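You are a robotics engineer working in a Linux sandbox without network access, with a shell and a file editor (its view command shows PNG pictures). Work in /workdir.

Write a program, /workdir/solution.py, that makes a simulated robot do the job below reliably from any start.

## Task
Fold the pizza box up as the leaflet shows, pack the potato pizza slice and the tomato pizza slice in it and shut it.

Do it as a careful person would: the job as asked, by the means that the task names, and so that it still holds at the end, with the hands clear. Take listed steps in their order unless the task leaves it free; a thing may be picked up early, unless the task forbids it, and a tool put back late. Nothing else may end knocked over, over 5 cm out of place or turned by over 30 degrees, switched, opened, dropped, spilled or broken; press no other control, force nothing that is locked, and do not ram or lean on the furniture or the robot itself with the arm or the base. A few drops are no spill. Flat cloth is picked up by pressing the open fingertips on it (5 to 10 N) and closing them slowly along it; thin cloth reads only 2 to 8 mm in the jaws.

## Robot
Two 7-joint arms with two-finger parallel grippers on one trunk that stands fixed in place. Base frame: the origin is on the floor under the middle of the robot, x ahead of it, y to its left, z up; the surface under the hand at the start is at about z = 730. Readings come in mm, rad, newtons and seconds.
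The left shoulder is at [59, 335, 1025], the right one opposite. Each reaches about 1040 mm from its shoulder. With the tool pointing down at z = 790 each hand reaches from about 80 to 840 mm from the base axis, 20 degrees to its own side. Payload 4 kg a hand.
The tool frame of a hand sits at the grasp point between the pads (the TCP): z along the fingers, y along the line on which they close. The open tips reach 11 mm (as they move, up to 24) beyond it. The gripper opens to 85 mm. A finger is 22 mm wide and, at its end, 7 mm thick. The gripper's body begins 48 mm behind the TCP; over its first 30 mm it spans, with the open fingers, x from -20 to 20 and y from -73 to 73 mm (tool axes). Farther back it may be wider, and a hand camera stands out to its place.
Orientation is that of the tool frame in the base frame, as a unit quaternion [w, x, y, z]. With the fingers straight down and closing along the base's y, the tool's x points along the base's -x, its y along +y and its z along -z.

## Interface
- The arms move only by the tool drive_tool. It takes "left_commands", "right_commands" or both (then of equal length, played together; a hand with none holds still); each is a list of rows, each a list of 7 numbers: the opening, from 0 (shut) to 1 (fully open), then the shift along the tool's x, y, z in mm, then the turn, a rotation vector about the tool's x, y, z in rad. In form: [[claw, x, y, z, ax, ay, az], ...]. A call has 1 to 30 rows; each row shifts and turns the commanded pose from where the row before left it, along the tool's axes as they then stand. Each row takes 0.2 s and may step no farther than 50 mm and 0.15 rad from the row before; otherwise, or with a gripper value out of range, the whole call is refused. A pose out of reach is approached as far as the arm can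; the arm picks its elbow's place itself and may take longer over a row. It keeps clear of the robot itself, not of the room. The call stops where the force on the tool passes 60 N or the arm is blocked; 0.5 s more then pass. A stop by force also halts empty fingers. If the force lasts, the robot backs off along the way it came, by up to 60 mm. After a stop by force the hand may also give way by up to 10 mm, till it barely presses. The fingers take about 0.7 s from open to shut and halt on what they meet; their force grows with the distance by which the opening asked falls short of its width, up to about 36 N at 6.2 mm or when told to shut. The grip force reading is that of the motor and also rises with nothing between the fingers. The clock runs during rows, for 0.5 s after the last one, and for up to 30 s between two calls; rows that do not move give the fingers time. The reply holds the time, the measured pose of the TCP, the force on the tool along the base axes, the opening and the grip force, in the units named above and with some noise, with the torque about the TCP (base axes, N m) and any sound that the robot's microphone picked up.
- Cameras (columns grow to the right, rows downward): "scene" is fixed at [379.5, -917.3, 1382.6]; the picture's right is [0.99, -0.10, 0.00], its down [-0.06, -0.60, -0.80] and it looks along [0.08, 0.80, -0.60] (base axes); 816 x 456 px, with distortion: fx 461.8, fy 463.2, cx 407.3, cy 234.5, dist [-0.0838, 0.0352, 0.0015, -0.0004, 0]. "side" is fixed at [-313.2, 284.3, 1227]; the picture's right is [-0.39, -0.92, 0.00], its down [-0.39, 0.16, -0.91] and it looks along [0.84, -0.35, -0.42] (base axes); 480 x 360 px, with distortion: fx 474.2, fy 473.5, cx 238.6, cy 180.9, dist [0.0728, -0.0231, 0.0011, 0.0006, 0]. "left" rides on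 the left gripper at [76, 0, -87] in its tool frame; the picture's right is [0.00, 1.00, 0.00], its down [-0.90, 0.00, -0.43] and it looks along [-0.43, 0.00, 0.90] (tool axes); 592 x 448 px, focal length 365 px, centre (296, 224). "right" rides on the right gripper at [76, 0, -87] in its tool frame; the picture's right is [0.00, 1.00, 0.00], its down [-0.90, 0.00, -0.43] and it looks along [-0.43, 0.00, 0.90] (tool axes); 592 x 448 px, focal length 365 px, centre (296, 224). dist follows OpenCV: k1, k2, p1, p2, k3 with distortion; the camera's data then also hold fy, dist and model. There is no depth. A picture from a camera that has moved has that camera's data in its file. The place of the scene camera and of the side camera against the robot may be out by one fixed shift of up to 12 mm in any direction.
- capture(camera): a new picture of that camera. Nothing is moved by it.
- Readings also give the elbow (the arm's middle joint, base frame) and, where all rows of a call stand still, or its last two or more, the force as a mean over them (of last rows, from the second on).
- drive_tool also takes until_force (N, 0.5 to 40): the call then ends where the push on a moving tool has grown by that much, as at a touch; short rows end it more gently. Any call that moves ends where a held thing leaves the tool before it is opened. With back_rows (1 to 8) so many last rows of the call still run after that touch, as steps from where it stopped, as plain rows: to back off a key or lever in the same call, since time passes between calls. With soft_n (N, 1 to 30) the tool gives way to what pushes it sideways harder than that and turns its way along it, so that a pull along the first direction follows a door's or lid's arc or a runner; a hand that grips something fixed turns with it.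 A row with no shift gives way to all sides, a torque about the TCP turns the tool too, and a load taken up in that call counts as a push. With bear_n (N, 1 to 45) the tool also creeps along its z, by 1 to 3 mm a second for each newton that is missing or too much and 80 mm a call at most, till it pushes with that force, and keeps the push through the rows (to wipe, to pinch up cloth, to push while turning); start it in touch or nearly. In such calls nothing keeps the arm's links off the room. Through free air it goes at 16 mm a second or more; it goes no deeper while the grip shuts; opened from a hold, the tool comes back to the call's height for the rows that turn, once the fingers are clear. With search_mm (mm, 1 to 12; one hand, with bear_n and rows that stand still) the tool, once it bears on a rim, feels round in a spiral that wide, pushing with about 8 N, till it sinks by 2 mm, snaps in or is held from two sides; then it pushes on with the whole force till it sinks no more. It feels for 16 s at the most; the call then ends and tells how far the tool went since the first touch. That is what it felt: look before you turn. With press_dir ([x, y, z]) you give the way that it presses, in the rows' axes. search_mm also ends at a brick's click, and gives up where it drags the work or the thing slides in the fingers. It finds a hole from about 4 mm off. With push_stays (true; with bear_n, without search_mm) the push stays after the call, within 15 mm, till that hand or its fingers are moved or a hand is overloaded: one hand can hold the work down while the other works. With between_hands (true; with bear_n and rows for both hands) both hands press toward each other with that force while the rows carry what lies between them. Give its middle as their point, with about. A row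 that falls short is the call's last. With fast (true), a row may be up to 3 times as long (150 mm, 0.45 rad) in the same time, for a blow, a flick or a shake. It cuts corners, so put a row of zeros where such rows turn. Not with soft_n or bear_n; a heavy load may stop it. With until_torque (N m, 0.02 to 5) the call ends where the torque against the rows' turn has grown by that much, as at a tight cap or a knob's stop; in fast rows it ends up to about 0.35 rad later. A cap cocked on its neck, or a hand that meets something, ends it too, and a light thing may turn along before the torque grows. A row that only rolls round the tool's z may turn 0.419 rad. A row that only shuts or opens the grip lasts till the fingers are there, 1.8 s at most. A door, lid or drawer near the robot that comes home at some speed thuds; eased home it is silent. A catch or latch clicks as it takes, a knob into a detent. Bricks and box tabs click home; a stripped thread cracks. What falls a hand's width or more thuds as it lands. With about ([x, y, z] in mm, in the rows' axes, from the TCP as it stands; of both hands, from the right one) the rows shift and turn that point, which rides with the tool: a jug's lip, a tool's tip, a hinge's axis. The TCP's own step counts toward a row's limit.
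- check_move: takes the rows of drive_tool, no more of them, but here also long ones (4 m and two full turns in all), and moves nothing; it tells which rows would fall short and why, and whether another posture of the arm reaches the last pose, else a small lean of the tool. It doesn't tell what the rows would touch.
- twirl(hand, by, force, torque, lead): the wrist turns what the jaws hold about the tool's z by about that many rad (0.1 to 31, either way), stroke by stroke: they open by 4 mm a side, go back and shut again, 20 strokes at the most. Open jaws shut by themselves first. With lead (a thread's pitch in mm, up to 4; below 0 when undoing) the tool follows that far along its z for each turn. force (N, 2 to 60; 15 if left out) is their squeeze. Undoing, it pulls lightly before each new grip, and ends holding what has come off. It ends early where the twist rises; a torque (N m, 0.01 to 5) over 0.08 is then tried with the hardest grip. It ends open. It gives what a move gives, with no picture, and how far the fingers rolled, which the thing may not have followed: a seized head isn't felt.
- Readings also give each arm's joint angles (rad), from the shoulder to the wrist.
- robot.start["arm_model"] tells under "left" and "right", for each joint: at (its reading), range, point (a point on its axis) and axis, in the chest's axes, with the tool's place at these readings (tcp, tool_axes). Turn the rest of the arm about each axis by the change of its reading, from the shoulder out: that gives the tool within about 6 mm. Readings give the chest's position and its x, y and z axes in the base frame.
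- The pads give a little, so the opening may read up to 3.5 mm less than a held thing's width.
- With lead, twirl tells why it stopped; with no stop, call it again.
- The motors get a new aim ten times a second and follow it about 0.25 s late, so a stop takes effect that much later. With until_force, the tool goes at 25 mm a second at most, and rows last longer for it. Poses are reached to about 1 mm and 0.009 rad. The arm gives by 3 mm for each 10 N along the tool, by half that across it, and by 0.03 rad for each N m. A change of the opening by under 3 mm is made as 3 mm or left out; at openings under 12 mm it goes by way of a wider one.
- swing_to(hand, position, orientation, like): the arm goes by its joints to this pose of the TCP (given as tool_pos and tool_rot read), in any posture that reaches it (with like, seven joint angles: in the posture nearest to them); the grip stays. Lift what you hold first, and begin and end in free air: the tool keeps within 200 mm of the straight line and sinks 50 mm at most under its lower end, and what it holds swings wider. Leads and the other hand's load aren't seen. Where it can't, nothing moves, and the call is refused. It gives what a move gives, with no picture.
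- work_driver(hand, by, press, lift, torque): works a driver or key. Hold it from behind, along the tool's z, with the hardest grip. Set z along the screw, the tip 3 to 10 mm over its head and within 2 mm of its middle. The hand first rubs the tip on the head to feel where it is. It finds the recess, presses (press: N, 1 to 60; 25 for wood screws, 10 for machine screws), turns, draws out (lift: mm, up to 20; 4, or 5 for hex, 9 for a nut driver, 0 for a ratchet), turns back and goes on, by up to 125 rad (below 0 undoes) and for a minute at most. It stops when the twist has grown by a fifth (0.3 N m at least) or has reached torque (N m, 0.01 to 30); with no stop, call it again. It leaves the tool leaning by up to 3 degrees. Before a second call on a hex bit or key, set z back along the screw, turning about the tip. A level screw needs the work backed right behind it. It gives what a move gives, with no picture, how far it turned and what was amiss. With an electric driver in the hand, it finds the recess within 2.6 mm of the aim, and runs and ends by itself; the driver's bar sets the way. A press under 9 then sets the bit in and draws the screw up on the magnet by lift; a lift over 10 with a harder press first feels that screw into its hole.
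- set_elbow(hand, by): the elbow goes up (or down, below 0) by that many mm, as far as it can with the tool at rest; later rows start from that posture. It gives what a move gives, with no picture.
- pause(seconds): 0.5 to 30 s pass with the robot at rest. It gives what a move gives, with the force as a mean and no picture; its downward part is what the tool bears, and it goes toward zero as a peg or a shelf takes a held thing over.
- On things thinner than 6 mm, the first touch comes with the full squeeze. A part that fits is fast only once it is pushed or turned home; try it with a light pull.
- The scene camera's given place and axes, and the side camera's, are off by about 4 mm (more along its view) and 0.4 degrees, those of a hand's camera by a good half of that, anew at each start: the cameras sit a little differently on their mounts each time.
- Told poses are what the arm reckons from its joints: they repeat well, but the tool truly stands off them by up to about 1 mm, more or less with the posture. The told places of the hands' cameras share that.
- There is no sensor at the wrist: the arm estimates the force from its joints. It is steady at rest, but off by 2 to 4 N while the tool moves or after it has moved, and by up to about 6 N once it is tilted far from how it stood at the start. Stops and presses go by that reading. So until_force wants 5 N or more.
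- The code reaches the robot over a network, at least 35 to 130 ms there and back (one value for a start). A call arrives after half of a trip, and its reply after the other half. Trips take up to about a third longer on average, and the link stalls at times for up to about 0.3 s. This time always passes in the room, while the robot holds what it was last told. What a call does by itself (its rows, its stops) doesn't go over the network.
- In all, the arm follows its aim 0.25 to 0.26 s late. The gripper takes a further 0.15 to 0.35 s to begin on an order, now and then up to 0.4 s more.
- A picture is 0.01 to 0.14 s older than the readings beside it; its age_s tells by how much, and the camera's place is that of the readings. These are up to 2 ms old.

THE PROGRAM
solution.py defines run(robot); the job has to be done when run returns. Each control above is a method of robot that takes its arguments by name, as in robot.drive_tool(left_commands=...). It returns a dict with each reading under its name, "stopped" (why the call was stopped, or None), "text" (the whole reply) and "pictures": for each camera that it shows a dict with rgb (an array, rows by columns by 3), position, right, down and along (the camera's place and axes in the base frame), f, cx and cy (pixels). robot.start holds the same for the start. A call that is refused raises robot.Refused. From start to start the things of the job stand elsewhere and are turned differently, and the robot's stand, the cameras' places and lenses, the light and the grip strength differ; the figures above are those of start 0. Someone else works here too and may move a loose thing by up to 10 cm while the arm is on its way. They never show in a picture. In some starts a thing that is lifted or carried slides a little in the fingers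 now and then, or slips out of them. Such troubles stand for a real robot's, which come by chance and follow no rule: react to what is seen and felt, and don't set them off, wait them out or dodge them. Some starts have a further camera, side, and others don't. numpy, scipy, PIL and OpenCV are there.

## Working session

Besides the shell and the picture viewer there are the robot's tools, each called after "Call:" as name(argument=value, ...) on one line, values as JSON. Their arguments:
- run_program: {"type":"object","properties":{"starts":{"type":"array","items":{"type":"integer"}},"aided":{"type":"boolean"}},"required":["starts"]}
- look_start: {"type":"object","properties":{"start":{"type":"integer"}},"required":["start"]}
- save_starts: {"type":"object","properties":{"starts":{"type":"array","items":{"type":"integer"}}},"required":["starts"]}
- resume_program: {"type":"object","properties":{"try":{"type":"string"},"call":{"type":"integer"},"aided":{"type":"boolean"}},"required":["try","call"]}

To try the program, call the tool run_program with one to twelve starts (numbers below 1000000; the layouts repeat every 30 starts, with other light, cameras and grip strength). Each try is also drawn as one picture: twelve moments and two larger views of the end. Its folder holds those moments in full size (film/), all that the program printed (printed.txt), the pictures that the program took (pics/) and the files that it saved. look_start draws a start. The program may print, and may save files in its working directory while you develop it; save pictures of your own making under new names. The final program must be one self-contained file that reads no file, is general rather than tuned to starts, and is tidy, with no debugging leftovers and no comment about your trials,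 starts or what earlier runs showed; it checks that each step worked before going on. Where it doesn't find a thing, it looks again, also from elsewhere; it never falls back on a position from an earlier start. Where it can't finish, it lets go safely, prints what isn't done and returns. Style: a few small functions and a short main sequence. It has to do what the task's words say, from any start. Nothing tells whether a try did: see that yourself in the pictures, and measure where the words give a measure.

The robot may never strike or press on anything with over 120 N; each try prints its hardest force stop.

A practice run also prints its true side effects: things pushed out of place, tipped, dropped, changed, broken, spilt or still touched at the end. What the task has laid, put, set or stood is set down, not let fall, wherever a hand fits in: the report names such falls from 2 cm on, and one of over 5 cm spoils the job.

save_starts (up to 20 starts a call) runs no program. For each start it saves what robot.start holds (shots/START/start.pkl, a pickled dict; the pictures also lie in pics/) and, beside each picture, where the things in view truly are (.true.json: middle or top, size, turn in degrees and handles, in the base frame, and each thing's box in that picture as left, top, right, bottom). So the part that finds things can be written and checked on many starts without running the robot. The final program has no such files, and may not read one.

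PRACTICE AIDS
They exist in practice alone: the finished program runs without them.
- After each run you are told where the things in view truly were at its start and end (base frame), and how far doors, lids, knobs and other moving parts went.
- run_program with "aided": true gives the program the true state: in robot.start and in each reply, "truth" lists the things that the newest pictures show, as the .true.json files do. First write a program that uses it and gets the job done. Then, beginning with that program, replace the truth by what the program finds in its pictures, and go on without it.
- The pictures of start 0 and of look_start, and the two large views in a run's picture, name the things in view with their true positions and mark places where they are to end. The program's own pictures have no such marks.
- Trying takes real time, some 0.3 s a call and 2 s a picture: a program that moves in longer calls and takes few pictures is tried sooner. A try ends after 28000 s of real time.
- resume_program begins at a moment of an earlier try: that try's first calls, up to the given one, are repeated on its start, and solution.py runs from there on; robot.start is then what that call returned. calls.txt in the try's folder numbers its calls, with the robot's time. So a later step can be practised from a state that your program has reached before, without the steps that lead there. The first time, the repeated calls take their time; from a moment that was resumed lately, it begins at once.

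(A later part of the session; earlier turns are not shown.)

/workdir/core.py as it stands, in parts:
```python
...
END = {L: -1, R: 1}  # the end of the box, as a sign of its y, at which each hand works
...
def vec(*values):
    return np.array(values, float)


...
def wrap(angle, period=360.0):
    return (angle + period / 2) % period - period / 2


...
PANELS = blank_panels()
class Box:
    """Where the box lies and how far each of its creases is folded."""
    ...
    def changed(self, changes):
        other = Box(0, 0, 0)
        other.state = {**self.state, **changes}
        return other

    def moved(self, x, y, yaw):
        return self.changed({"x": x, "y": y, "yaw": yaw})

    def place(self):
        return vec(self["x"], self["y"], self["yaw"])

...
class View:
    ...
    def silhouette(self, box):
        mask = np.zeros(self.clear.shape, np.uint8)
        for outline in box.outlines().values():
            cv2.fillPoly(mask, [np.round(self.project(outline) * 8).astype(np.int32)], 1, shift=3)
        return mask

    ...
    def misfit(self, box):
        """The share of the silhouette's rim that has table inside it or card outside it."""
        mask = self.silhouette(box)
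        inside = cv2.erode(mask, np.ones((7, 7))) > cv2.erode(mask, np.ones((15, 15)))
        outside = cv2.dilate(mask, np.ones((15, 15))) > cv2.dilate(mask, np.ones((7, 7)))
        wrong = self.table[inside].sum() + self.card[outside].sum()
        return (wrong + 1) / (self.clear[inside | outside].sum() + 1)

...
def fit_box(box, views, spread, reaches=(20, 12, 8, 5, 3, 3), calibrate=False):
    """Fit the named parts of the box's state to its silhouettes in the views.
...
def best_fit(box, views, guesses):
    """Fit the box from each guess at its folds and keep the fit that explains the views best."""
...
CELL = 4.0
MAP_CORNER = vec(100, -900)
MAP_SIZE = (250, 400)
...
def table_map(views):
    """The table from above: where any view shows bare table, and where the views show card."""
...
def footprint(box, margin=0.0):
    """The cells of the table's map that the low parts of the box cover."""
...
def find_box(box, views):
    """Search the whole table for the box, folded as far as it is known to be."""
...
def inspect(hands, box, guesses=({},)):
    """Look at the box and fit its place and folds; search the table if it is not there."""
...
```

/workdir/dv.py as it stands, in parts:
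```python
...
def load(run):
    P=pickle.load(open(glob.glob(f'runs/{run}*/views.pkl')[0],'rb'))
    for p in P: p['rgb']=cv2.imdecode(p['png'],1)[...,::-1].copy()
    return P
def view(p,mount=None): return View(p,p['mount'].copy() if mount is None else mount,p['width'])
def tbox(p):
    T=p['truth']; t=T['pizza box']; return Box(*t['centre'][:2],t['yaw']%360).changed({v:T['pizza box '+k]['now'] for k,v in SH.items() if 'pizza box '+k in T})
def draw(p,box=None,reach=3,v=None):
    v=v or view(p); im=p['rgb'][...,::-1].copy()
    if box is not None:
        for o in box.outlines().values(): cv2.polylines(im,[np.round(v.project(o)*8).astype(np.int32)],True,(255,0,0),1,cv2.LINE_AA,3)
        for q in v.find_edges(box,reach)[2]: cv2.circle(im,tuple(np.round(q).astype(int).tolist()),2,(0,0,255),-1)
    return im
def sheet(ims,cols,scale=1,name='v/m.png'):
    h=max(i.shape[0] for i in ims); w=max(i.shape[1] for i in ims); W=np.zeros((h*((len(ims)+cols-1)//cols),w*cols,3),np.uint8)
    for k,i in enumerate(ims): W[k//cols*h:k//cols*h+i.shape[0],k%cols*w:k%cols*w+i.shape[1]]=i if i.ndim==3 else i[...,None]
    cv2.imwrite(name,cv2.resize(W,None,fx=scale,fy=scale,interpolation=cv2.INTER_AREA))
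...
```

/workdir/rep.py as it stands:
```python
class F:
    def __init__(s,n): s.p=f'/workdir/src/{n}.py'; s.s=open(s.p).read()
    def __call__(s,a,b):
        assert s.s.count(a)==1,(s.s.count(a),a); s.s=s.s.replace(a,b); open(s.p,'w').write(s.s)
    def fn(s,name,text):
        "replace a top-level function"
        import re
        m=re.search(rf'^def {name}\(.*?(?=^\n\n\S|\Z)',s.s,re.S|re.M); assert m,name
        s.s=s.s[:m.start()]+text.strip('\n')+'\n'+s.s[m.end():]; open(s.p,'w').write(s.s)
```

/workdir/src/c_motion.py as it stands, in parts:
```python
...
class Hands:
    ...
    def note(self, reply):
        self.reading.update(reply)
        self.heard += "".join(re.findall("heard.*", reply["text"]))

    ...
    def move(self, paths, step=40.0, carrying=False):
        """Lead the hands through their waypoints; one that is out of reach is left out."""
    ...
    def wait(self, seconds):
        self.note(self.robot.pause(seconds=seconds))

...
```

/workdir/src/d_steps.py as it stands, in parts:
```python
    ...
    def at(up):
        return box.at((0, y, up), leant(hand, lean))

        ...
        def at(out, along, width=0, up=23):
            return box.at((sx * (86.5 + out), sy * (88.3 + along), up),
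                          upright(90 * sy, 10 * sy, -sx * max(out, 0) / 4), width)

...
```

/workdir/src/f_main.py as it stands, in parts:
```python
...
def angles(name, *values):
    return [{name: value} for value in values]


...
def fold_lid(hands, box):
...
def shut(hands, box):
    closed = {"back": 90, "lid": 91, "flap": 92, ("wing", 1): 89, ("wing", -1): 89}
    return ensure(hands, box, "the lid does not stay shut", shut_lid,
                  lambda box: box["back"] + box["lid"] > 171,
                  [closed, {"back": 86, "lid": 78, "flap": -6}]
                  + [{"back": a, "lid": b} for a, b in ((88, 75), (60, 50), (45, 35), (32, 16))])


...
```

Call:
resume_program(try="056_start35", call=125, aided=true)

```text
start 35: the program crashed; ended at 553 s after 117 calls; force stops 0; side effects: none; picture: runs/062_start35/film.png
truly, at the start (base frame, mm): pizza box middle [438.0, -254.0, 731.0], turned 144.0 degrees; potato pizza slice middle [558.0, 90.0, 754.0], turned -56.0 degrees; pizza box inside top [437.0, -255.0, 733.0], turned 144.0 degrees; tomato pizza slice middle [606.0, 14.0, 754.0], turned -61.0 degrees; pizza box left side middle [529.0, -319.0, 731.0], turned to -0.0 degrees (shut 90.0, open 0.0); pizza box left back ear middle [461.0, -413.0, 731.0], turned to 0.0 degrees (shut 90.0, open 0.0); small serving board middle [582.0, 52.0, 736.0], turned -58.0 degrees; pizza box back wall middle [370.0, -349.0, 731.0], turned to -0.0 degrees (shut 90.0, open 0.0); pizza box left front ear middle [597.0, -223.0, 731.0], turned to -0.0 degrees (shut 90.0, open 0.0); pizza box front wall middle [506.0, -159.0, 731.0], turned to -0.0 degrees (shut 90.0, open 0.0); pizza box wall top middle [522.0, -136.0, 731.0],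 turned to -0.0 degrees (shut 90.0, open 0.0); pizza box left lid wing middle [386.0, -502.0, 731.0], turned to 0.0 degrees (shut 90.0, open 0.0); pizza box right side middle [347.0, -189.0, 731.0], turned to 0.0 degrees (shut 90.0, open 0.0); pizza box lid middle [305.0, -440.0, 731.0], turned to 0.0 degrees (shut 90.0, open 0.0); pizza box inner wall middle [538.0, -113.0, 731.0], turned to 0.0 degrees (shut 90.0, open 0.0); pizza box right back ear middle [279.0, -284.0, 731.0], turned to 0.0 degrees (shut 90.0, open 0.0)
truly, at the end (base frame, mm): pizza box middle [421.0, -249.0, 731.0], turned 173.0 degrees; potato pizza slice middle [558.0, 90.0, 754.0], turned -56.0 degrees; pizza box inside top [421.0, -250.0, 733.0], turned 173.0 degrees; tomato pizza slice middle [606.0, 14.0, 754.0], turned -61.0 degrees; pizza box wall top middle [432.0, -161.0, 782.0], turned to 87.1 degrees (shut 90.0, open 0.0); pizza box front wall middle [432.0, -157.0, 757.0], turned to 89.4 degrees (shut 90.0, open 0.0); pizza box inner wall middle [431.0, -164.0, 757.0], turned to 92.0 degrees (shut 90.0, open 0.0); pizza box right front ear middle [375.0, -154.0, 757.0], turned to 89.6 degrees (shut 90.0, open 0.0); pizza box left front ear middle [489.0, -168.0, 757.0], turned to 89.6 degrees (shut 90.0, open 0.0); pizza box lid flap middle [390.0, -501.0, 911.0], turned to -1.3 degrees (shut 90.0, open 0.0); pizza box right side middle [335.0, -238.0, 757.0], turned to 89.1 degrees (shut 90.0, open 0.0); pizza box left side middle [507.0, -259.0, 757.0], turned to 89.1 degrees (shut 90.0, open 0.0); pizza box right back ear middle [352.0, -329.0, 757.0], turned to 89.9 degrees (shut 90.0, open 0.0); pizza box left back ear middle [468.0, -344.0, 757.0], turned to 87.8 degrees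 (shut 90.0, open 0.0); pizza box left lid wing middle [484.0, -431.0, 844.0], turned to 79.8 degrees (shut 90.0, open 0.0); pizza box lid middle [398.0, -433.0, 829.0], turned to 13.7 degrees (shut 90.0, open 0.0)
truly, parts that move: pizza box left side turns from 90 (shut) to 0 (open) degrees: -0 at the start, -0 to 92 on the way, 89.1 at the end; pizza box left back ear turns from 90 (shut) to 0 (open) degrees: 0 at the start, 0 to 90.1 on the way, 87.8 at the end; pizza box back wall turns from 90 (shut) to 0 (open) degrees: -0 at the start, -1.7 to 90.5 on the way, 37.7 at the end; pizza box left front ear turns from 90 (shut) to 0 (open) degrees: -0 at the start, -0 to 100.5 on the way, 89.6 at the end; pizza box front wall turns from 90 (shut) to 0 (open) degrees: -0 at the start, -0 to 90.7 on the way, 89.4 at the end; pizza box wall top turns from 90 (shut) to 0 (open) degrees: -0 at the start, -0.2 to 90.1 on the way, 87.1 at the end; pizza box left lid wing turns from 90 (shut) to 0 (open) degrees: 0 at the start, -0.2 to 134 on the way, 79.8 at the end; pizza box right side turns from 90 (shut) to 0 (open) degrees: 0 at the start, 0 to 91.9 on the way, 89.1 at the end
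Traceback (most recent call last):
  File "solution.py", line 1356, in run
    resume(H,b,d['free'],_S['slices'])
    ~~~~~~^^^^^^^^^^^^^^^^^^^^^^^^^^^^
  File "solution.py", line 1368, in resume
    box = fold_lid(H, make_room(H, box, free, LID_STAGE))
  File "solution.py", line 1218, in fold_lid
    box = ensure(hands, box, "a wing of the lid is not folded", partial(fold_wing, sx=sx),
  File "solution.py", line 1182, in ensure
    raise Trouble(what)
<run_path>.Trouble: a wing of the lid is not folded
```

```bash
cd /workdir && sed -n '/roll_inne:15/,$p' runs/062_start35/log.txt | grep -v 'slide:\|go_to_vie\|anchor\|press\|raise_bac\|pry:' | cut -c1-130 | sed 's/ :: .*\(back=\)/ :: \1/' | head -90
```

```text
[277] roll_inne:15 L(-1,-83,30) e(-1,4,6) F(-1,3,6) w18.4 | -0,-0,0 front=91 top=12 inner=140
[280] seat_tabs:9 L(-3,-84,22) e(-3,-0,8) F(0,-3,11) w22.8 | 0,-2,0 e-+=85 e++=88 top=16 inner=138
[286] seat_tabs:10 L(-1,-91,11) e(-1,-3,2) F(1,-5,5) w10.0 | 0,-3,0 top=53 inner=125
[289] seat_tabs:12 R(-50,-87,68) | -1,-0,0 tilt1 top=58 inner=121
[291] seat_tabs:16 L(-1,-89,10) e(-1,-1,2) F(-1,-2,4) w9.2 R(-50,-87,57) e(0,0,3) F(1,3,7) | -1,-0,0 tilt1
[293] seat_tabs:16 L(-1,-89,10) e(-1,-1,2) F(-1,-3,4) w9.2 R(-50,-87,57) e(0,0,10) F(4,5,21) | -1,-0,0 tilt1
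[294] seat_tabs:16 L(-2,-89,10) e(-2,-1,1) F(-2,-2,3) w9.2 R(-50,-87,56) e(-0,-0,17) F(5,5,34) | -1,-0,0 tilt1 top=60 inner=120
[296] seat_tabs:16 L(0,-88,9) w11.2 R(-50,-87,55) e(-0,0,16) F(6,4,33) | -2,-1,0 tilt1 s-=90 s+=90 top=70 inner=108
[298] seat_tabs:16 L(-0,-89,9) w9.2 R(-50,-86,55) e(-0,1,9) F(3,4,21) | -2,-1,1 tilt1
[300] seat_tabs:16 L(-0,-89,8) w9.6 R(-51,-87,55) e(-1,1,18) F(5,5,36) | -3,-1,1 tilt1
   ! heard: click, click
[301] seat_tabs:16 L(-0,-89,10) w9.6 R(-51,-87,54) e(-1,1,16) F(4,6,32) | -3,-1,1 tilt1 top=85 inner=96
[303] seat_tabs:17 L(0,-88,10) w70.4 | -3,-1,1 tilt1 top=90 inner=90
[306] seat_tabs:18 R(-20,61,151) | -3,-1,1
[307] seat_tabs:19 L(1,-88,100) w70.4 | -3,-1,1
== inspect call 31 pic 2 real 213 at 451,-259,171 sup 100 err -0,-0,0 :: front=91/89 top=85/89 inner=95/90 s+=89/89 e++=86/86 e+-=
== inspect call 39 pic 4 real 251 at 424,-245,173 sup 107 err -1,0,-0 :: front=92/89 top=85/89 inner=95/90 s+=90/89 e++=86/86 e+-=
== inspect call 47 pic 6 real 277 at 416,-241,174 sup 105 err -1,0,0 :: front=91/89 top=85/89 inner=95/90 s+=89/89 e++=86/86 e+-=8
== inspect call 65 pic 8 real 438 at 418,-241,174 sup 83 err 0,2,-0 :: back=36/38 lid=17/15 s+=8
[388] fold_wing:11 R(-127,234,166) w70.0 | 0,2,-0
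[396] fold_wing:14 R(-113,213,138) w2.8 | -2,3,-0
[400] fold_wing:15 R(-61,195,153) w3.2 | -1,5,-0 back=42 lid=12 w-=134 flap=-12
[416] fold_wing:17 R(-82,188,157) w30.0 | -2,4,-0 back=38 w-=80 flap=-1
[417] fold_wing:18 R(-83,216,264) w30.0 | -2,4,-0
== inspect call 78 pic 10 real 577 at 419,-244,174 sup 138 err 0,0,0 :: back=37/38 lid=14/13 s+=
[431] fold_wing:11 R(-88,206,190) w70.8 | 0,0,0
[439] fold_wing:14 R(-87,193,155) w3.2 | -1,2,0 top=88
[443] fold_wing:15 R(-60,200,150) w3.2 | -1,3,0 w-=134 flap=-7
[459] fold_wing:17 R(-82,193,156) w30.0 | -1,3,-1 w-=80 flap=-1
[460] fold_wing:18 R(-83,226,260) w30.0 | -1,3,-1
== inspect call 91 pic 12 real 711 at 420,-245,173 sup 134 err -0,1,1 :: back=36/38 lid=14/13 s+
[474] fold_wing:11 R(-89,205,190) w70.0 | -0,1,1
[482] fold_wing:14 R(-87,193,155) w3.2 | -1,2,-0
[486] fold_wing:15 R(-60,200,151) w3.2 | -1,3,-0 w-=134 flap=-7
[502] fold_wing:17 R(-82,192,155) w30.0 | -1,4,-0 lid=14 w-=80 flap=-1
[503] fold_wing:18 R(-83,225,261) w30.0 | -2,4,-0
== inspect call 104 pic 14 real 842 at 421,-248,173 sup 130 err 0,0,0 :: back=37/38 lid=14/14 s+
[517] fold_wing:11 R(-88,203,190) w70.0 | 0,0,0
[524] fold_wing:14 R(-87,193,156) w3.2 | -1,1,0
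[529] fold_wing:15 R(-60,199,151) w3.2 | -0,2,0 w-=134 flap=-8
[545] fold_wing:17 R(-82,192,156) w30.0 | -0,2,0 w-=80 flap=-1
[547] fold_wing:18 R(-84,224,260) w30.0 | -1,2,0
== inspect call 117 pic 16 real 971 at 421,-248,173 sup 142 err -0,1,0 :: back=37/38 lid=14/14 s
Traceback (most recent call last):
  File "solution.py", line 1356, in run
    resume(H,b,d['free'],_S['slices'])
    ~~~~~~^^^^^^^^^^^^^^^^^^^^^^^^^^^^
  File "solution.py", line 1368, in resume
    box = fold_lid(H, make_room(H, box, free, LID_STAGE))
  File "solution.py", line 1218, in fold_lid
    box = ensure(hands, box, "a wing of the lid is not folded", partial(fold_wing, sx=sx),
  File "solution.py", line 1182, in ensure
    raise Trouble(what)
<run_path>.Trouble: a wing of the lid is not folded

END s-=89 s+=89 e--=90 e+-=90 e-+=88 e++=90 front=89 top=87 inner=92 back=38 lid=14 w-=80 w+=0 flap=-1
```

```bash
cd /workdir && python3 - <<'E'
from rep import F
d=F('d_steps')
d('''((54, 0), (46, 0), (39, 0), (39, 8), (46, 0), (37, 0), (37, 8),
                      (52, 0), (52, 9), (44, 9), (36, 9), (36, 0), (36, 7)):''','''((54, 0), (46, 0), (39, 0), (39, 8), *((37, 0), (37, 8)) * 3,
                      (52, 0), (52, 9), (44, 9), (36, 9), *((36, 0), (36, 7)) * 2):''')
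d('''np.linspace(start, 134, 19)]})
    hands.note(hands.robot.pause(seconds=HOLD[sx]))
    hands.move({R: [at(angle, 0) for angle in np.linspace(134, 88, 9)]''','''np.linspace(start, 148, 21)]})
    hands.wait(10)
    hands.move({R: [at(angle, 0) for angle in np.linspace(148, 88, 9)]''')
c=F('c_motion')
c('''    def look(self, hand):''','''    def wait(self, seconds):
        self.note(self.robot.pause(seconds=seconds))

    def look(self, hand):''')
f=F('f_main')
f('''for a in (89, 72, 35, 0) for b in (0, -15)])''','''for a in (87, 70, 35, 0) for b in (-20, -5)])''')
E
cat > x5.py <<'E'
def resume(H,box,free,slices):
    box = fold_lid(H, box)
    shut(H,box)
    H.wait(20); inspect(H,_S['box'])
E
./build x5.py; grep -n '' runs/062_start35/calls.txt | sed -n '186,193p' | cut -c1-120
```

```text
1255 core.py
186:186 374.2 s drive_tool
187:187 375.5 s drive_tool
188:188 378.5 s drive_tool
189:189 378.5 s capture
190:190 378.6 s capture
191:191 385.9 s drive_tool
192:192 388.0 s drive_tool
193:193 390.1 s drive_tool
```

Call:
resume_program(try="062_start35", call=190, aided=true)

```text
start 35: the program ran to its end; ended at 559 s after 66 calls; force stops 0; side effects: none; picture: runs/063_start35/film.png
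truly, at the start (base frame, mm): pizza box middle [438.0, -254.0, 731.0], turned 144.0 degrees; potato pizza slice middle [558.0, 90.0, 754.0], turned -56.0 degrees; pizza box inside top [437.0, -255.0, 733.0], turned 144.0 degrees; tomato pizza slice middle [606.0, 14.0, 754.0], turned -61.0 degrees; pizza box left side middle [529.0, -319.0, 731.0], turned to -0.0 degrees (shut 90.0, open 0.0); pizza box left back ear middle [461.0, -413.0, 731.0], turned to 0.0 degrees (shut 90.0, open 0.0); small serving board middle [582.0, 52.0, 736.0], turned -58.0 degrees; pizza box back wall middle [370.0, -349.0, 731.0], turned to -0.0 degrees (shut 90.0, open 0.0); pizza box left front ear middle [597.0, -223.0, 731.0], turned to -0.0 degrees (shut 90.0, open 0.0); pizza box front wall middle [506.0, -159.0, 731.0], turned to -0.0 degrees (shut 90.0, open 0.0); pizza box wall top middle [522.0, -136.0, 731.0], turned to -0.0 degrees (shut 90.0, open 0.0); pizza box left lid wing middle [386.0, -502.0, 731.0], turned to 0.0 degrees (shut 90.0, open 0.0); pizza box right side middle [347.0, -189.0, 731.0], turned to 0.0 degrees (shut 90.0, open 0.0); pizza box lid middle [305.0, -440.0, 731.0], turned to 0.0 degrees (shut 90.0, open 0.0); pizza box inner wall middle [538.0, -113.0, 731.0], turned to 0.0 degrees (shut 90.0, open 0.0); pizza box right back ear middle [279.0, -284.0, 731.0], turned to 0.0 degrees (shut 90.0, open 0.0)
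truly, at the end (base frame, mm): pizza box middle [420.0, -245.0, 731.0], turned 174.0 degrees; potato pizza slice middle [558.0, 90.0, 754.0], turned -56.0 degrees; tomato pizza slice middle [606.0, 14.0, 754.0], turned -61.0 degrees; pizza box wall top middle [430.0, -157.0, 782.0], turned to 86.6 degrees (shut 90.0, open 0.0); pizza box front wall middle [430.0, -154.0, 757.0], turned to 89.4 degrees (shut 90.0, open 0.0); pizza box inner wall middle [429.0, -161.0, 757.0], turned to 92.7 degrees (shut 90.0, open 0.0); pizza box lid flap middle [429.0, -165.0, 754.0], turned to 85.7 degrees (shut 90.0, open 0.0); pizza box left front ear middle [487.0, -163.0, 757.0], turned to 89.6 degrees (shut 90.0, open 0.0); pizza box right front ear middle [373.0, -151.0, 757.0], turned to 89.6 degrees (shut 90.0, open 0.0); pizza box lid middle [419.0, -251.0, 778.0], turned to 94.1 degrees (shut 90.0, open 0.0); pizza box left lid wing middle [502.0, -258.0, 759.0], turned to 87.9 degrees (shut 90.0, open 0.0); pizza box right lid wing middle [337.0, -240.0, 759.0], turned to 87.9 degrees (shut 90.0, open 0.0); pizza box left side middle [506.0, -254.0, 757.0], turned to 89.6 degrees (shut 90.0, open 0.0); pizza box right side middle [334.0, -235.0, 757.0], turned to 89.6 degrees (shut 90.0, open 0.0); pizza box back wall middle [410.0, -337.0, 757.0], turned to 88.1 degrees (shut 90.0, open 0.0); pizza box left back ear middle [469.0, -339.0, 757.0], turned to 90.3 degrees (shut 90.0, open 0.0)
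truly, parts that move: pizza box left side turns from 90 (shut) to 0 (open) degrees: -0 at the start, -0 to 92 on the way, 89.6 at the end; pizza box left back ear turns from 90 (shut) to 0 (open) degrees: 0 at the start, 0 to 90.5 on the way, 90.3 at the end; pizza box back wall turns from 90 (shut) to 0 (open) degrees: -0 at the start, -1.7 to 90.5 on the way, 88.1 at the end; pizza box left front ear turns from 90 (shut) to 0 (open) degrees: -0 at the start, -0 to 100.5 on the way, 89.6 at the end; pizza box front wall turns from 90 (shut) to 0 (open) degrees: -0 at the start, -0 to 90.7 on the way, 89.4 at the end; pizza box wall top turns from 90 (shut) to 0 (open) degrees: -0 at the start, -0.2 to 90.1 on the way, 86.6 at the end; pizza box left lid wing turns from 90 (shut) to 0 (open) degrees: 0 at the start, -0.2 to 146.3 on the way, 87.9 at the end; pizza box right side turns from 90 (shut) to 0 (open) degrees: 0 at the start, 0 to 91.9 on the way, 89.6 at the end
```

```bash
cd /workdir; cat runs/063_start35/log.txt | grep -v 'slide:\|go_to_vie\|anchor\|press\|raise_bac\|pry:' | sed 's/ :: .*\(back=\)/ :: \1/; s/ s+=.* e--=[0-9/]*//' | cut -c1-170 | head -90
```

```text
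resumed /workdir/runs/062_start35/state.pkl
[388] fold_wing:11 R(-127,233,166) w70.0 | 0,2,-0 s-=89 e+-=90 e-+=88 e++=90 front=89 top=89 inner=91 back=38 lid=15
[395] fold_wing:14 R(-112,213,139) w2.8 | -1,2,-0
[400] fold_wing:15 R(-57,203,149) e(-1,2,2) F(-4,0,-1) w3.6 | -1,3,-0 back=41 lid=11 w-=145 flap=-32
[414] fold_wing:17 R(-82,189,158) w30.0 | -1,3,-0 back=39 lid=13 w-=87 flap=-18
[415] fold_wing:18 R(-85,218,264) w30.0 | -1,4,-0
== inspect call 13 pic 2 real 499 at 419,-243,174 sup 139 err -0,1,-0 :: back=37/38 lid=14/13 flap=-16/-18 j7 -2.2 -1.4
[431] fold_wing:11 R(128,238,164) w70.8 J7 3.06 | -0,1,-0
[438] fold_wing:14 R(114,215,137) w2.8 | -0,2,-0
[443] fold_wing:15 R(57,203,148) w3.6 | -0,3,-0 w+=145 flap=-32
[457] fold_wing:17 R(84,191,157) w30.0 | -1,3,-0 w+=86 flap=-18
[459] fold_wing:18 R(86,224,262) w30.0 | -1,3,-0
== inspect call 26 pic 4 real 608 at 419,-245,174 sup 139 err 0,0,0 :: back=37/39 lid=13/12 flap=-14/-18 j7 -2.2 -1.5
[470] fold_flap:8 R(0,307,213) w70.0 | 0,0,0
[479] fold_flap:10 R(1,253,174) w2.8 | -1,1,0 flap=-15
[487] fold_flap:11 R(-1,284,104) w3.2 | -1,2,0 flap=109
[490] fold_flap:13 R(-0,257,159) w40.0 | -1,2,0 back=26 flap=59
[491] fold_flap:14 R(0,237,244) w40.0 | -1,2,0
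== inspect call 38 pic 6 real 676 at 420,-246,174 sup 125 err 0,0,0 :: back=25/26 lid=16/15 flap=59/59 j7 -2.2 -1.4
[498] lower_lid:4 L(1,-114,38) w40.0 R(1,284,99) | 0,0,0
[499] lower_lid:7 L(-0,-102,37) w40.0 R(-0,269,117) | 0,1,0
[507] lower_lid:9 R(0,46,79) | 0,0,0 e-+=90 back=90 lid=60
[510] lower_lid:11 R(-0,67,56) w77.2 | -1,0,0 lid=58
[512] lower_lid:13 R(-0,66,53) w74.4 | 0,0,0 lid=64
[513] tuck_flap:12 L(0,-135,100) w40.0 | 0,-1,0
[516] tuck_flap:13 L(-0,-81,94) w40.0 | 0,0,0 flap=103
[517] tuck_flap:16 L(-0,-82,87) w40.0 R(-1,66,52) w74.4 | 0,1,0 lid=68
[518] tuck_flap:16 L(0,-85,80) w40.0 R(-0,65,52) w72.4 | 0,1,0 lid=70
[519] tuck_flap:16 L(0,-86,72) w40.0 R(-0,65,50) w72.4 | 0,1,0 lid=73
[520] tuck_flap:16 L(0,-87,64) w40.0 R(-0,65,48) w72.4 | 0,1,0 lid=76
[521] tuck_flap:16 L(0,-88,56) w40.0 R(-0,64,47) w70.4 | 0,1,0 lid=79
[522] tuck_flap:16 L(0,-88,55) w40.0 R(-0,64,47) e(-0,1,2) F(3,3,6) w70.8 | 0,1,0 back=88 lid=82 flap=99
[523] tuck_flap:16 L(0,-88,56) w40.0 R(-1,64,45) e(-1,1,2) F(1,4,6) w69.6 | -0,2,0 lid=87 flap=91
   ! stopped in row 3 (right hand): the held thing left the tool
[526] tuck_flap:17 L(0,-135,110) w40.0 | 0,-1,0 lid=89
[527] shut_lid:5 L(-0,-64,77) w40.0 | 0,-1,0
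[529] shut_lid:6 L(0,-65,51) w40.0 | 0,-1,0 top=87 inner=93 lid=94 flap=86
[531] shut_lid:8 R(-0,86,133) w80.8 | 0,-1,0
[533] shut_lid:9 L(0,-65,125) w40.0 | 0,-1,0
== inspect call 62 pic 8 real 766 at 420,-245,174 sup 87 err 0,0,0 :: back=95/88 lid=91/94 flap=92/86 j7 -2.2 -1.4
== inspect call 66 pic 10 real 792 at 420,-244,174 sup 140 err 0,1,0 :: back=96/88 lid=91/94 flap=92/86 j7 -2.2 -1.4
END s-=90 e+-=90 e-+=90 e++=90 front=89 top=87 inner=93 back=88 lid=94 w-=88 w+=88 flap=86
```

```bash
cd /workdir && sed -n '1,/== calib/p' runs/056_start42/log.txt | grep -v sweeps | cut -c1-150; ./build final >/dev/null; cat > t9.py <<'E'
from dv import *
P=load('056_start42')
ps=P[10:12]; vs=[view(p) for p in ps]; t=tbox(ps[1]); print('true',t.place(), 'last',Box(0,0,0).changed(ps[0]['box']).place())
print([round(v.misfit(t),3) for v in vs])
for d in [(0,0,0),(5,0,0),(10,0,0),(15,0,0),(20,0,0),(0,10,0),(0,20,0),(0,0,3),(0,0,6),(-10,-10,3),(15,15,-3)]:
    b=t.moved(*(t.place()+d)); s=best_fit(b,vs,[{}]); print(d,s.place()-t.place(),[round(v.misfit(s),3) for v in vs])
E
python3 t9.py
```

```text
== survey call 16 pic 8 real 35 at 425,-173,175 sup 327 err -0,-3,-1 :: j7 -1.9 -1.6
== slices 1.51 pot at 444,90,34,189 err 1,-0,-2,0 0.54 tom at 436,178,34,183 err -3,2,-2,-1
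[27] slide:9 L(-0,-33,13) e(-0,2,3) F(1,-1,-0) R(-44,215,7) | -0,-3,-1
[28] slide:10 L(-1,-35,6) e(-1,0,6) F(3,-1,8) R(-45,216,3) e(0,1,6) F(3,0,13) | -0,-3,-1
[31] slide:12 L(-16,50,6) e(-2,-1,6) F(1,-4,9) R(-62,299,3) e(-2,-2,6) F(-1,-7,11) | -14,70,0
[32] slide:13 L(-15,52,6) e(-4,-1,6) F(-0,-3,6) R(-62,301,4) e(-3,-2,6) F(-2,-7,11) | -13,72,0
[34] slide:15 L(-14,50,92) R(-61,301,90) | -13,72,0
[36] go_to_vie:10 L(-13,-23,200) R(-15,217,200) | -13,72,0
== inspect call 24 pic 10 real 75 at 429,-243,175 sup 122 err -2,3,0 :: j7 -2.3 -1.6
[38] slide:9 L(0,-36,10) R(-46,215,8) | -2,3,0
[40] slide:10 L(-1,-35,6) e(-1,0,6) F(3,-3,8) R(-45,214,3) e(0,-1,6) F(-2,-3,12) | -2,3,0
[41] slide:12 L(-4,-19,6) e(-2,-1,6) F(3,-5,7) R(-49,228,3) e(-0,-3,6) F(-0,-5,11) | -5,15,0
[42] slide:13 L(-4,-17,6) e(-3,-0,6) F(0,-2,5) R(-49,231,3) e(-1,-4,6) F(-0,-7,11) | -4,17,0
[43] slide:15 L(-1,-18,93) R(-47,231,90) | -4,17,0
[45] go_to_vie:10 L(-2,-93,201) R(-2,147,200) | -4,17,0
== survey call 48 pic 20 real 160 at 432,-264,175 sup 268 err 0,-3,-0 :: j7 -1.9 -1.6
[91] go_to_vie:10 L(-0,-110,201) R(-1,131,200) | 0,-3,-0
== inspect call 51 pic 22 real 169 at 430,-258,175 sup 126 err -2,2,0 :: j7 -2.3 -1.6
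[98] calibrate:4 L(-0,-140,191) R(0,170,190) | -2,2,0
[101] calibrate:4 L(1,-139,189) R(1,170,190) | -2,2,0
[104] calibrate:4 L(-0,-142,190) R(-0,170,190) | -2,2,0
== calibrate call 60 pic 28 real 190 at 432,-261,175 sup 458 err -0,0,0 :: j7 -2.3 -1.4
true [ 432. -261.  175.] last [ 429.2 -243.2  174.8]
[np.float64(0.003), np.float64(0.024)]
(0, 0, 0) [-2.1  2.8 -0.1] [np.float64(0.001), np.float64(0.133)]
(5, 0, 0) [-2.1  2.8 -0. ] [np.float64(0.001), np.float64(0.134)]
(10, 0, 0) [-2.   2.8 -0. ] [np.float64(0.001), np.float64(0.134)]
(15, 0, 0) [-2.   2.8 -0. ] [np.float64(0.001), np.float64(0.13)]
(20, 0, 0) [-1.9  2.8 -0. ] [np.float64(0.001), np.float64(0.116)]
(0, 10, 0) [-2.1  2.8 -0.1] [np.float64(0.001), np.float64(0.133)]
(0, 20, 0) [-2.1  2.8 -0.1] [np.float64(0.001), np.float64(0.133)]
(0, 0, 3) [-2.1  2.8 -0. ] [np.float64(0.001), np.float64(0.138)]
(0, 0, 6) [-2.1  2.8 -0. ] [np.float64(0.001), np.float64(0.134)]
(-10, -10, 3) [-2.2  2.8 -0.1] [np.float64(0.001), np.float64(0.134)]
(15, 15, -3) [-2.   2.8 -0. ] [np.float64(0.001), np.float64(0.134)]
```

```bash
cd /workdir && cat > t10.py <<'E'
from dv import *
import time
from multiprocessing import Pool
def one(run):
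    P=load(run); out=[]
    # survey calibration
    m={h:np.zeros(8) for h in END}
    vs=[view(p,m[p['hand']]) for p in P[:8]]
    b,sup=find_box(Box(0,0,0),vs); t=tbox(P[7]); e0=b.place()-t.place(); mis0=np.mean([v.misfit(b) for v in vs])
    b,sup2=fit_box(b,vs,{"x":10,"y":10,"yaw":5},calibrate=True)
    out.append(f"{run} survey {e0} sup {sup} mis {mis0:.3f} -> {b.place()-t.place()} {sup2} mis {np.mean([v.misfit(b) for v in vs]):.3f}")
    ps=P[8:10]; t=tbox(ps[1])
    for mm in ({h:np.zeros(8) for h in END},m):
        vs=[view(p,mm[p['hand']]) for p in ps]; s=best_fit(t,vs,[{}]); out.append(f"    first inspect {s.place()-t.place()} {[round(float(v.misfit(s)),3) for v in vs]}")
    i=0; line=''
    while i<len(P)-1:
        if P[i]['by']=='<listcomp>' or True:
            pass
        i+=1
    return '\n'.join(out)
with Pool(6) as p: print('\n'.join(p.map(one,[f'056_start{s}' for s in (33,35,42,44,50,55)])))
P=load('056_start44'); print([(i,p['by']) for i,p in enumerate(P)][::2])
E
nproc; python3 t10.py
```

```text
2
056_start33 survey [ 1.   0.9 -0.4] sup 313 mis 0.148 -> [-0.4  0.5 -0.2] 596 mis 0.147
    first inspect [ 0.2 -0.9  0.3] [0.012, 0.0]
    first inspect [-0.4  1.   0.1] [0.012, 0.0]
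056_start35 survey [-0.4 -0.8  0.5] sup 410 mis 0.267 -> [-0.4 -0.2  0.4] 573 mis 0.266
    first inspect [-1.7  2.9  0.1] [0.0, 0.012]
    first inspect [-0.8  2.1 -0.3] [0.001, 0.009]
056_start42 survey [-0.5 -2.6  0.5] sup 327 mis 0.133 -> [ 0.3 -0.3  0.4] 660 mis 0.130
    first inspect [-1.7  2.8 -0.2] [0.001, 0.121]
    first inspect [ 0.4  0.5 -0.3] [0.001, 0.0]
056_start44 survey [2.8 2.7 0. ] sup 284 mis 0.259 -> [ 0.2  0.8 -0.1] 573 mis 0.250
    first inspect [ 0.4  0.8 -0.5] [0.001, 0.011]
    first inspect [ 1.2 -0.4 -0.2] [0.001, 0.0]
056_start50 survey [-1.1  1.  -0.1] sup 568 mis 0.000 -> [-0.6  0.7 -0.2] 721 mis 0.000
    first inspect [-1.2  0.9  0. ] [0.001, 0.0]
    first inspect [-0.8  0.6  0.2] [0.0, 0.0]
056_start55 survey [1.1 1.  0.3] sup 612 mis 0.125 -> [0.5 1.1 0.4] 667 mis 0.125
    first inspect [0.4 2.5 0.3] [0.001, 0.0]
    first inspect [0.9 1.2 0.1] [0.001, 0.0]
[(0, 'sweeps'), (2, 'sweeps'), (4, 'sweeps'), (6, 'sweeps'), (8, 'inspect'), (10, 'inspect'), (12, 'calibrate'), (14, 'calibrate'), (16, 'calibrate'), (18, 'inspect'), (20, 'inspect'), (22, 'inspect'), (24, 'inspect'), (26, 'inspect'), (28, 'inspect'), (30, 'inspect'), (32, 'inspect'), (34, 'inspect'), (36, 'inspect'), (38, 'inspect'), (40, 'inspect'), (42, 'from_near'), (44, 'watch'), (46, 'inspect'), (48, 'from_near'), (50, 'watch'), (52, 'inspect'), (54, 'inspect'), (56, 'sweeps'), (58, 'sweeps'), (60, 'sweeps'), (62, 'sweeps'), (64, 'inspect'), (66, 'sweeps'), (68, 'sweeps'), (70, 'sweeps'), (72, 'sweeps')]
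```

```bash
cd /workdir && python3 - <<'E'
from rep import F
b=F('b_vision')
b('''    def misfit(self, box):
        """The share of the silhouette's rim that has table inside it or card outside it."""
''','''    def rim(self, box):
        """Of the silhouette's rim: the pixels with table inside it or card outside it, and all."""
''')
b('''        return (wrong + 1) / (self.clear[inside | outside].sum() + 1)
''','''        return vec(wrong, self.clear[inside | outside].sum())
''')
b('''def fit_box(box, views, spread''','''def misfit(box, views):
    wrong, total = sum(view.rim(box) for view in views) + 50
    return wrong / total


def fit_box(box, views, spread''')
b.fn('find_box','''
def find_box(box, views, turns):
    """Search the table for the box, folded as it is and turned by one of these angles."""
    bare, card = table_map(views)
    half = 100
    places = []
    for yaw in box["yaw"] + np.array(turns):
        trial = box.moved(*(MAP_CORNER + half * CELL), yaw)
        inside, near = (footprint(trial, margin)[:2 * half + 1, :2 * half + 1].astype(np.float32)
                        for margin in (0, 24))
        score = (cv2.filter2D(card - 2.0 * bare, -1, inside / inside.sum())
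                 + cv2.filter2D(bare.astype(np.float32), -1, (near - inside) / (near - inside).sum()))
        cell = np.unravel_index(score.argmax(), MAP_SIZE)
        places.append((score.max(), *(MAP_CORNER + CELL * vec(*cell)), yaw))
    found = [fit_box(box.moved(*place[1:]), views, {"x": 10, "y": 10, "yaw": 5})[0]
             for place in sorted(places)[-3:]]
    return min(found, key=partial(misfit, views=views))
''')
E
./build final; cat > t10.py <<'E'
from dv import *
import time
from multiprocessing import Pool
def one(run):
    P=load(run); out=[]; i=8; T=range(-48,49,4)
    while i<len(P)-1:
        by=P[i]['by']; n={'inspect':2,'sweeps':8}.get(by)
        if not n or any(p['by']!=by for p in P[i:i+n]): i+=1; continue
        vs=[view(p) for p in P[i:i+n]]; t=tbox(P[i+n-1]); prior=Box(0,0,0).changed(P[i]['box'])
        g={k:t[k]+3 for k in PANELS if abs(t[k]-prior[k])>8}
        o=f"{run} {i} {by[:3]} true {misfit(t,vs):.3f}"
        for b in prior,prior.changed(g):
            t0=time.time(); f=find_box(b,vs,T); s=best_fit(f,vs,[g]); e=f.place()-t.place(); e2=s.place()-t.place()
            o+=f" | {np.hypot(*e[:2]):.0f},{wrap(e[2]):.0f} m{misfit(f,vs):.2f} -> {np.hypot(*e2[:2]):.0f},{wrap(e2[2]):.0f} m{misfit(s,vs):.3f}"
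        out.append(o+f" {time.time()-t0:.0f}s"); i+=n
    return '\n'.join(out)
with Pool(2) as p: print('\n'.join(p.map(one,[f'056_start{s}' for s in (33,44)])))
E
time python3 t10.py
```

```text
1260 core.py
056_start33 8 ins true 0.004 | 1,0 m0.00 -> 1,0 m0.005 | 1,0 m0.00 -> 1,0 m0.005 1s
056_start33 10 ins true 0.003 | 0,0 m0.00 -> 0,0 m0.004 | 0,0 m0.00 -> 0,0 m0.004 1s
056_start33 18 ins true 0.003 | 1,-0 m0.00 -> 1,-0 m0.003 | 1,-0 m0.00 -> 1,-0 m0.003 1s
056_start33 20 ins true 0.003 | 1,-0 m0.11 -> 1,-0 m0.004 | 1,-0 m0.00 -> 1,-0 m0.004 1s
056_start33 22 ins true 0.003 | 13,3 m0.20 -> 1,0 m0.004 | 1,0 m0.01 -> 1,0 m0.004 1s
056_start33 24 ins true 0.004 | 1,0 m0.12 -> 1,0 m0.004 | 1,0 m0.06 -> 1,0 m0.004 1s
056_start33 26 ins true 0.004 | 1,0 m0.05 -> 1,0 m0.004 | 1,0 m0.00 -> 1,0 m0.004 1s
056_start33 28 ins true 0.005 | 1,-0 m0.10 -> 1,-0 m0.004 | 1,-0 m0.03 -> 1,-0 m0.004 1s
056_start33 30 ins true 0.005 | 11,-3 m0.23 -> 1,-0 m0.005 | 3,0 m0.03 -> 1,-0 m0.005 1s
056_start33 32 ins true 0.005 | 1,0 m0.00 -> 1,0 m0.005 | 1,0 m0.00 -> 1,0 m0.005 1s
056_start33 34 ins true 0.005 | 0,0 m0.00 -> 1,-0 m0.005 | 0,0 m0.00 -> 1,-0 m0.005 1s
056_start33 36 ins true 0.022 | 53,0 m0.27 -> 50,1 m0.294 | 3,1 m0.14 -> 1,0 m0.023 1s
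056_start33 38 ins true 0.029 | 1,0 m0.15 -> 1,-0 m0.030 | 1,-0 m0.11 -> 1,-0 m0.030 1s
056_start33 40 swe true 0.057 | 2,0 m0.20 -> 1,-0 m0.064 | 2,0 m0.13 -> 1,-0 m0.064 1s
056_start33 48 swe true 0.050 | 2,0 m0.16 -> 1,-0 m0.050 | 1,0 m0.06 -> 1,-0 m0.050 1s
056_start33 56 swe true 0.041 | 1,-0 m0.24 -> 1,-0 m0.047 | 6,-0 m0.11 -> 1,-0 m0.047 1s
056_start44 8 ins true 0.003 | 2,-0 m0.02 -> 2,-0 m0.017 | 2,-0 m0.02 -> 2,-0 m0.017 1s
056_start44 10 ins true 0.006 | 2,-1 m0.00 -> 2,-0 m0.004 | 2,-1 m0.00 -> 2,-0 m0.004 1s
056_start44 18 ins true 0.003 | 0,-0 m0.12 -> 0,-0 m0.004 | 0,-0 m0.01 -> 0,-0 m0.004 1s
056_start44 20 ins true 0.004 | 11,2 m0.20 -> 1,-1 m0.008 | 1,-1 m0.01 -> 1,-1 m0.008 1s
056_start44 22 ins true 0.004 | 1,-0 m0.14 -> 1,-0 m0.006 | 2,0 m0.12 -> 1,-0 m0.006 1s
056_start44 24 ins true 0.005 | 1,-0 m0.07 -> 1,-0 m0.004 | 1,-0 m0.00 -> 1,-0 m0.004 1s
056_start44 26 ins true 0.007 | 0,-0 m0.10 -> 0,-0 m0.004 | 0,-0 m0.03 -> 0,-0 m0.004 1s
056_start44 28 ins true 0.005 | 14,-4 m0.25 -> 1,-0 m0.005 | 2,-1 m0.03 -> 1,-0 m0.005 1s
056_start44 30 ins true 0.005 | 1,-0 m0.00 -> 1,-0 m0.005 | 1,-0 m0.00 -> 1,-0 m0.005 1s
056_start44 32 ins true 0.005 | 1,-0 m0.00 -> 1,-0 m0.005 | 1,-0 m0.00 -> 1,-0 m0.005 1s
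056_start44 34 ins true 0.039 | 51,-1 m0.30 -> 50,0 m0.293 | 5,0 m0.17 -> 0,0 m0.026 1s
056_start44 36 ins true 0.026 | 1,-0 m0.15 -> 1,-0 m0.027 | 1,0 m0.05 -> 1,-0 m0.027 1s
056_start44 38 ins true 0.009 | 2,-0 m0.08 -> 1,-0 m0.005 | 2,-0 m0.01 -> 1,-0 m0.005 1s
056_start44 40 ins true 0.005 | 2,-0 m0.07 -> 1,-0 m0.005 | 9,-0 m0.10 -> 1,-0 m0.005 1s
056_start44 45 ins true 0.005 | 1,-0 m0.01 -> 1,-0 m0.005 | 1,-0 m0.01 -> 1,-0 m0.005 1s
056_start44 51 ins true 0.005 | 146,11 m0.32 -> 155,11 m0.328 | 146,11 m0.32 -> 155,11 m0.328 1s
056_start44 54 ins true 0.118 | 1,-1 m0.19 -> 2,-0 m0.117 | 1,-0 m0.12 -> 2,-0 m0.117 1s
056_start44 56 swe true 0.050 | 44,5 m0.38 -> 40,-0 m0.369 | 2,-1 m0.05 -> 0,-0 m0.049 1s
056_start44 64 ins true 0.014 | 477,-85 m0.33 -> 477,-85 m0.318 | 478,-85 m0.31 -> 477,-85 m0.307 1s
056_start44 66 swe true 0.050 | 481,-85 m0.27 -> 482,-84 m0.233 | 5,-90 m0.20 -> 2,-90 m0.208 1s
real	0m36.889s
user	1m8.269s
sys	0m0.514s
```

```bash
cd /workdir && cat > t11.py <<'E'
from dv import *
ims=[]
for run,i in (('056_start44',34),('056_start44',54),('056_start33',38)):
    P=load(run); t=tbox(P[i+1])
    for p in P[i:i+2]:
        v=view(p); im=draw(p,t); mask=v.silhouette(t)
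        inside = cv2.erode(mask, np.ones((7, 7))) > cv2.erode(mask, np.ones((15, 15)))
        outside = cv2.dilate(mask, np.ones((15, 15))) > cv2.dilate(mask, np.ones((7, 7)))
        im[inside&(v.table>0)]=(0,255,255); im[outside&(v.card>0)]=(255,0,255); ims.append(im)
sheet(ims[::2]+ims[1::2],3,0.8)
E
python3 t11.py
```

```text
(no output)
```

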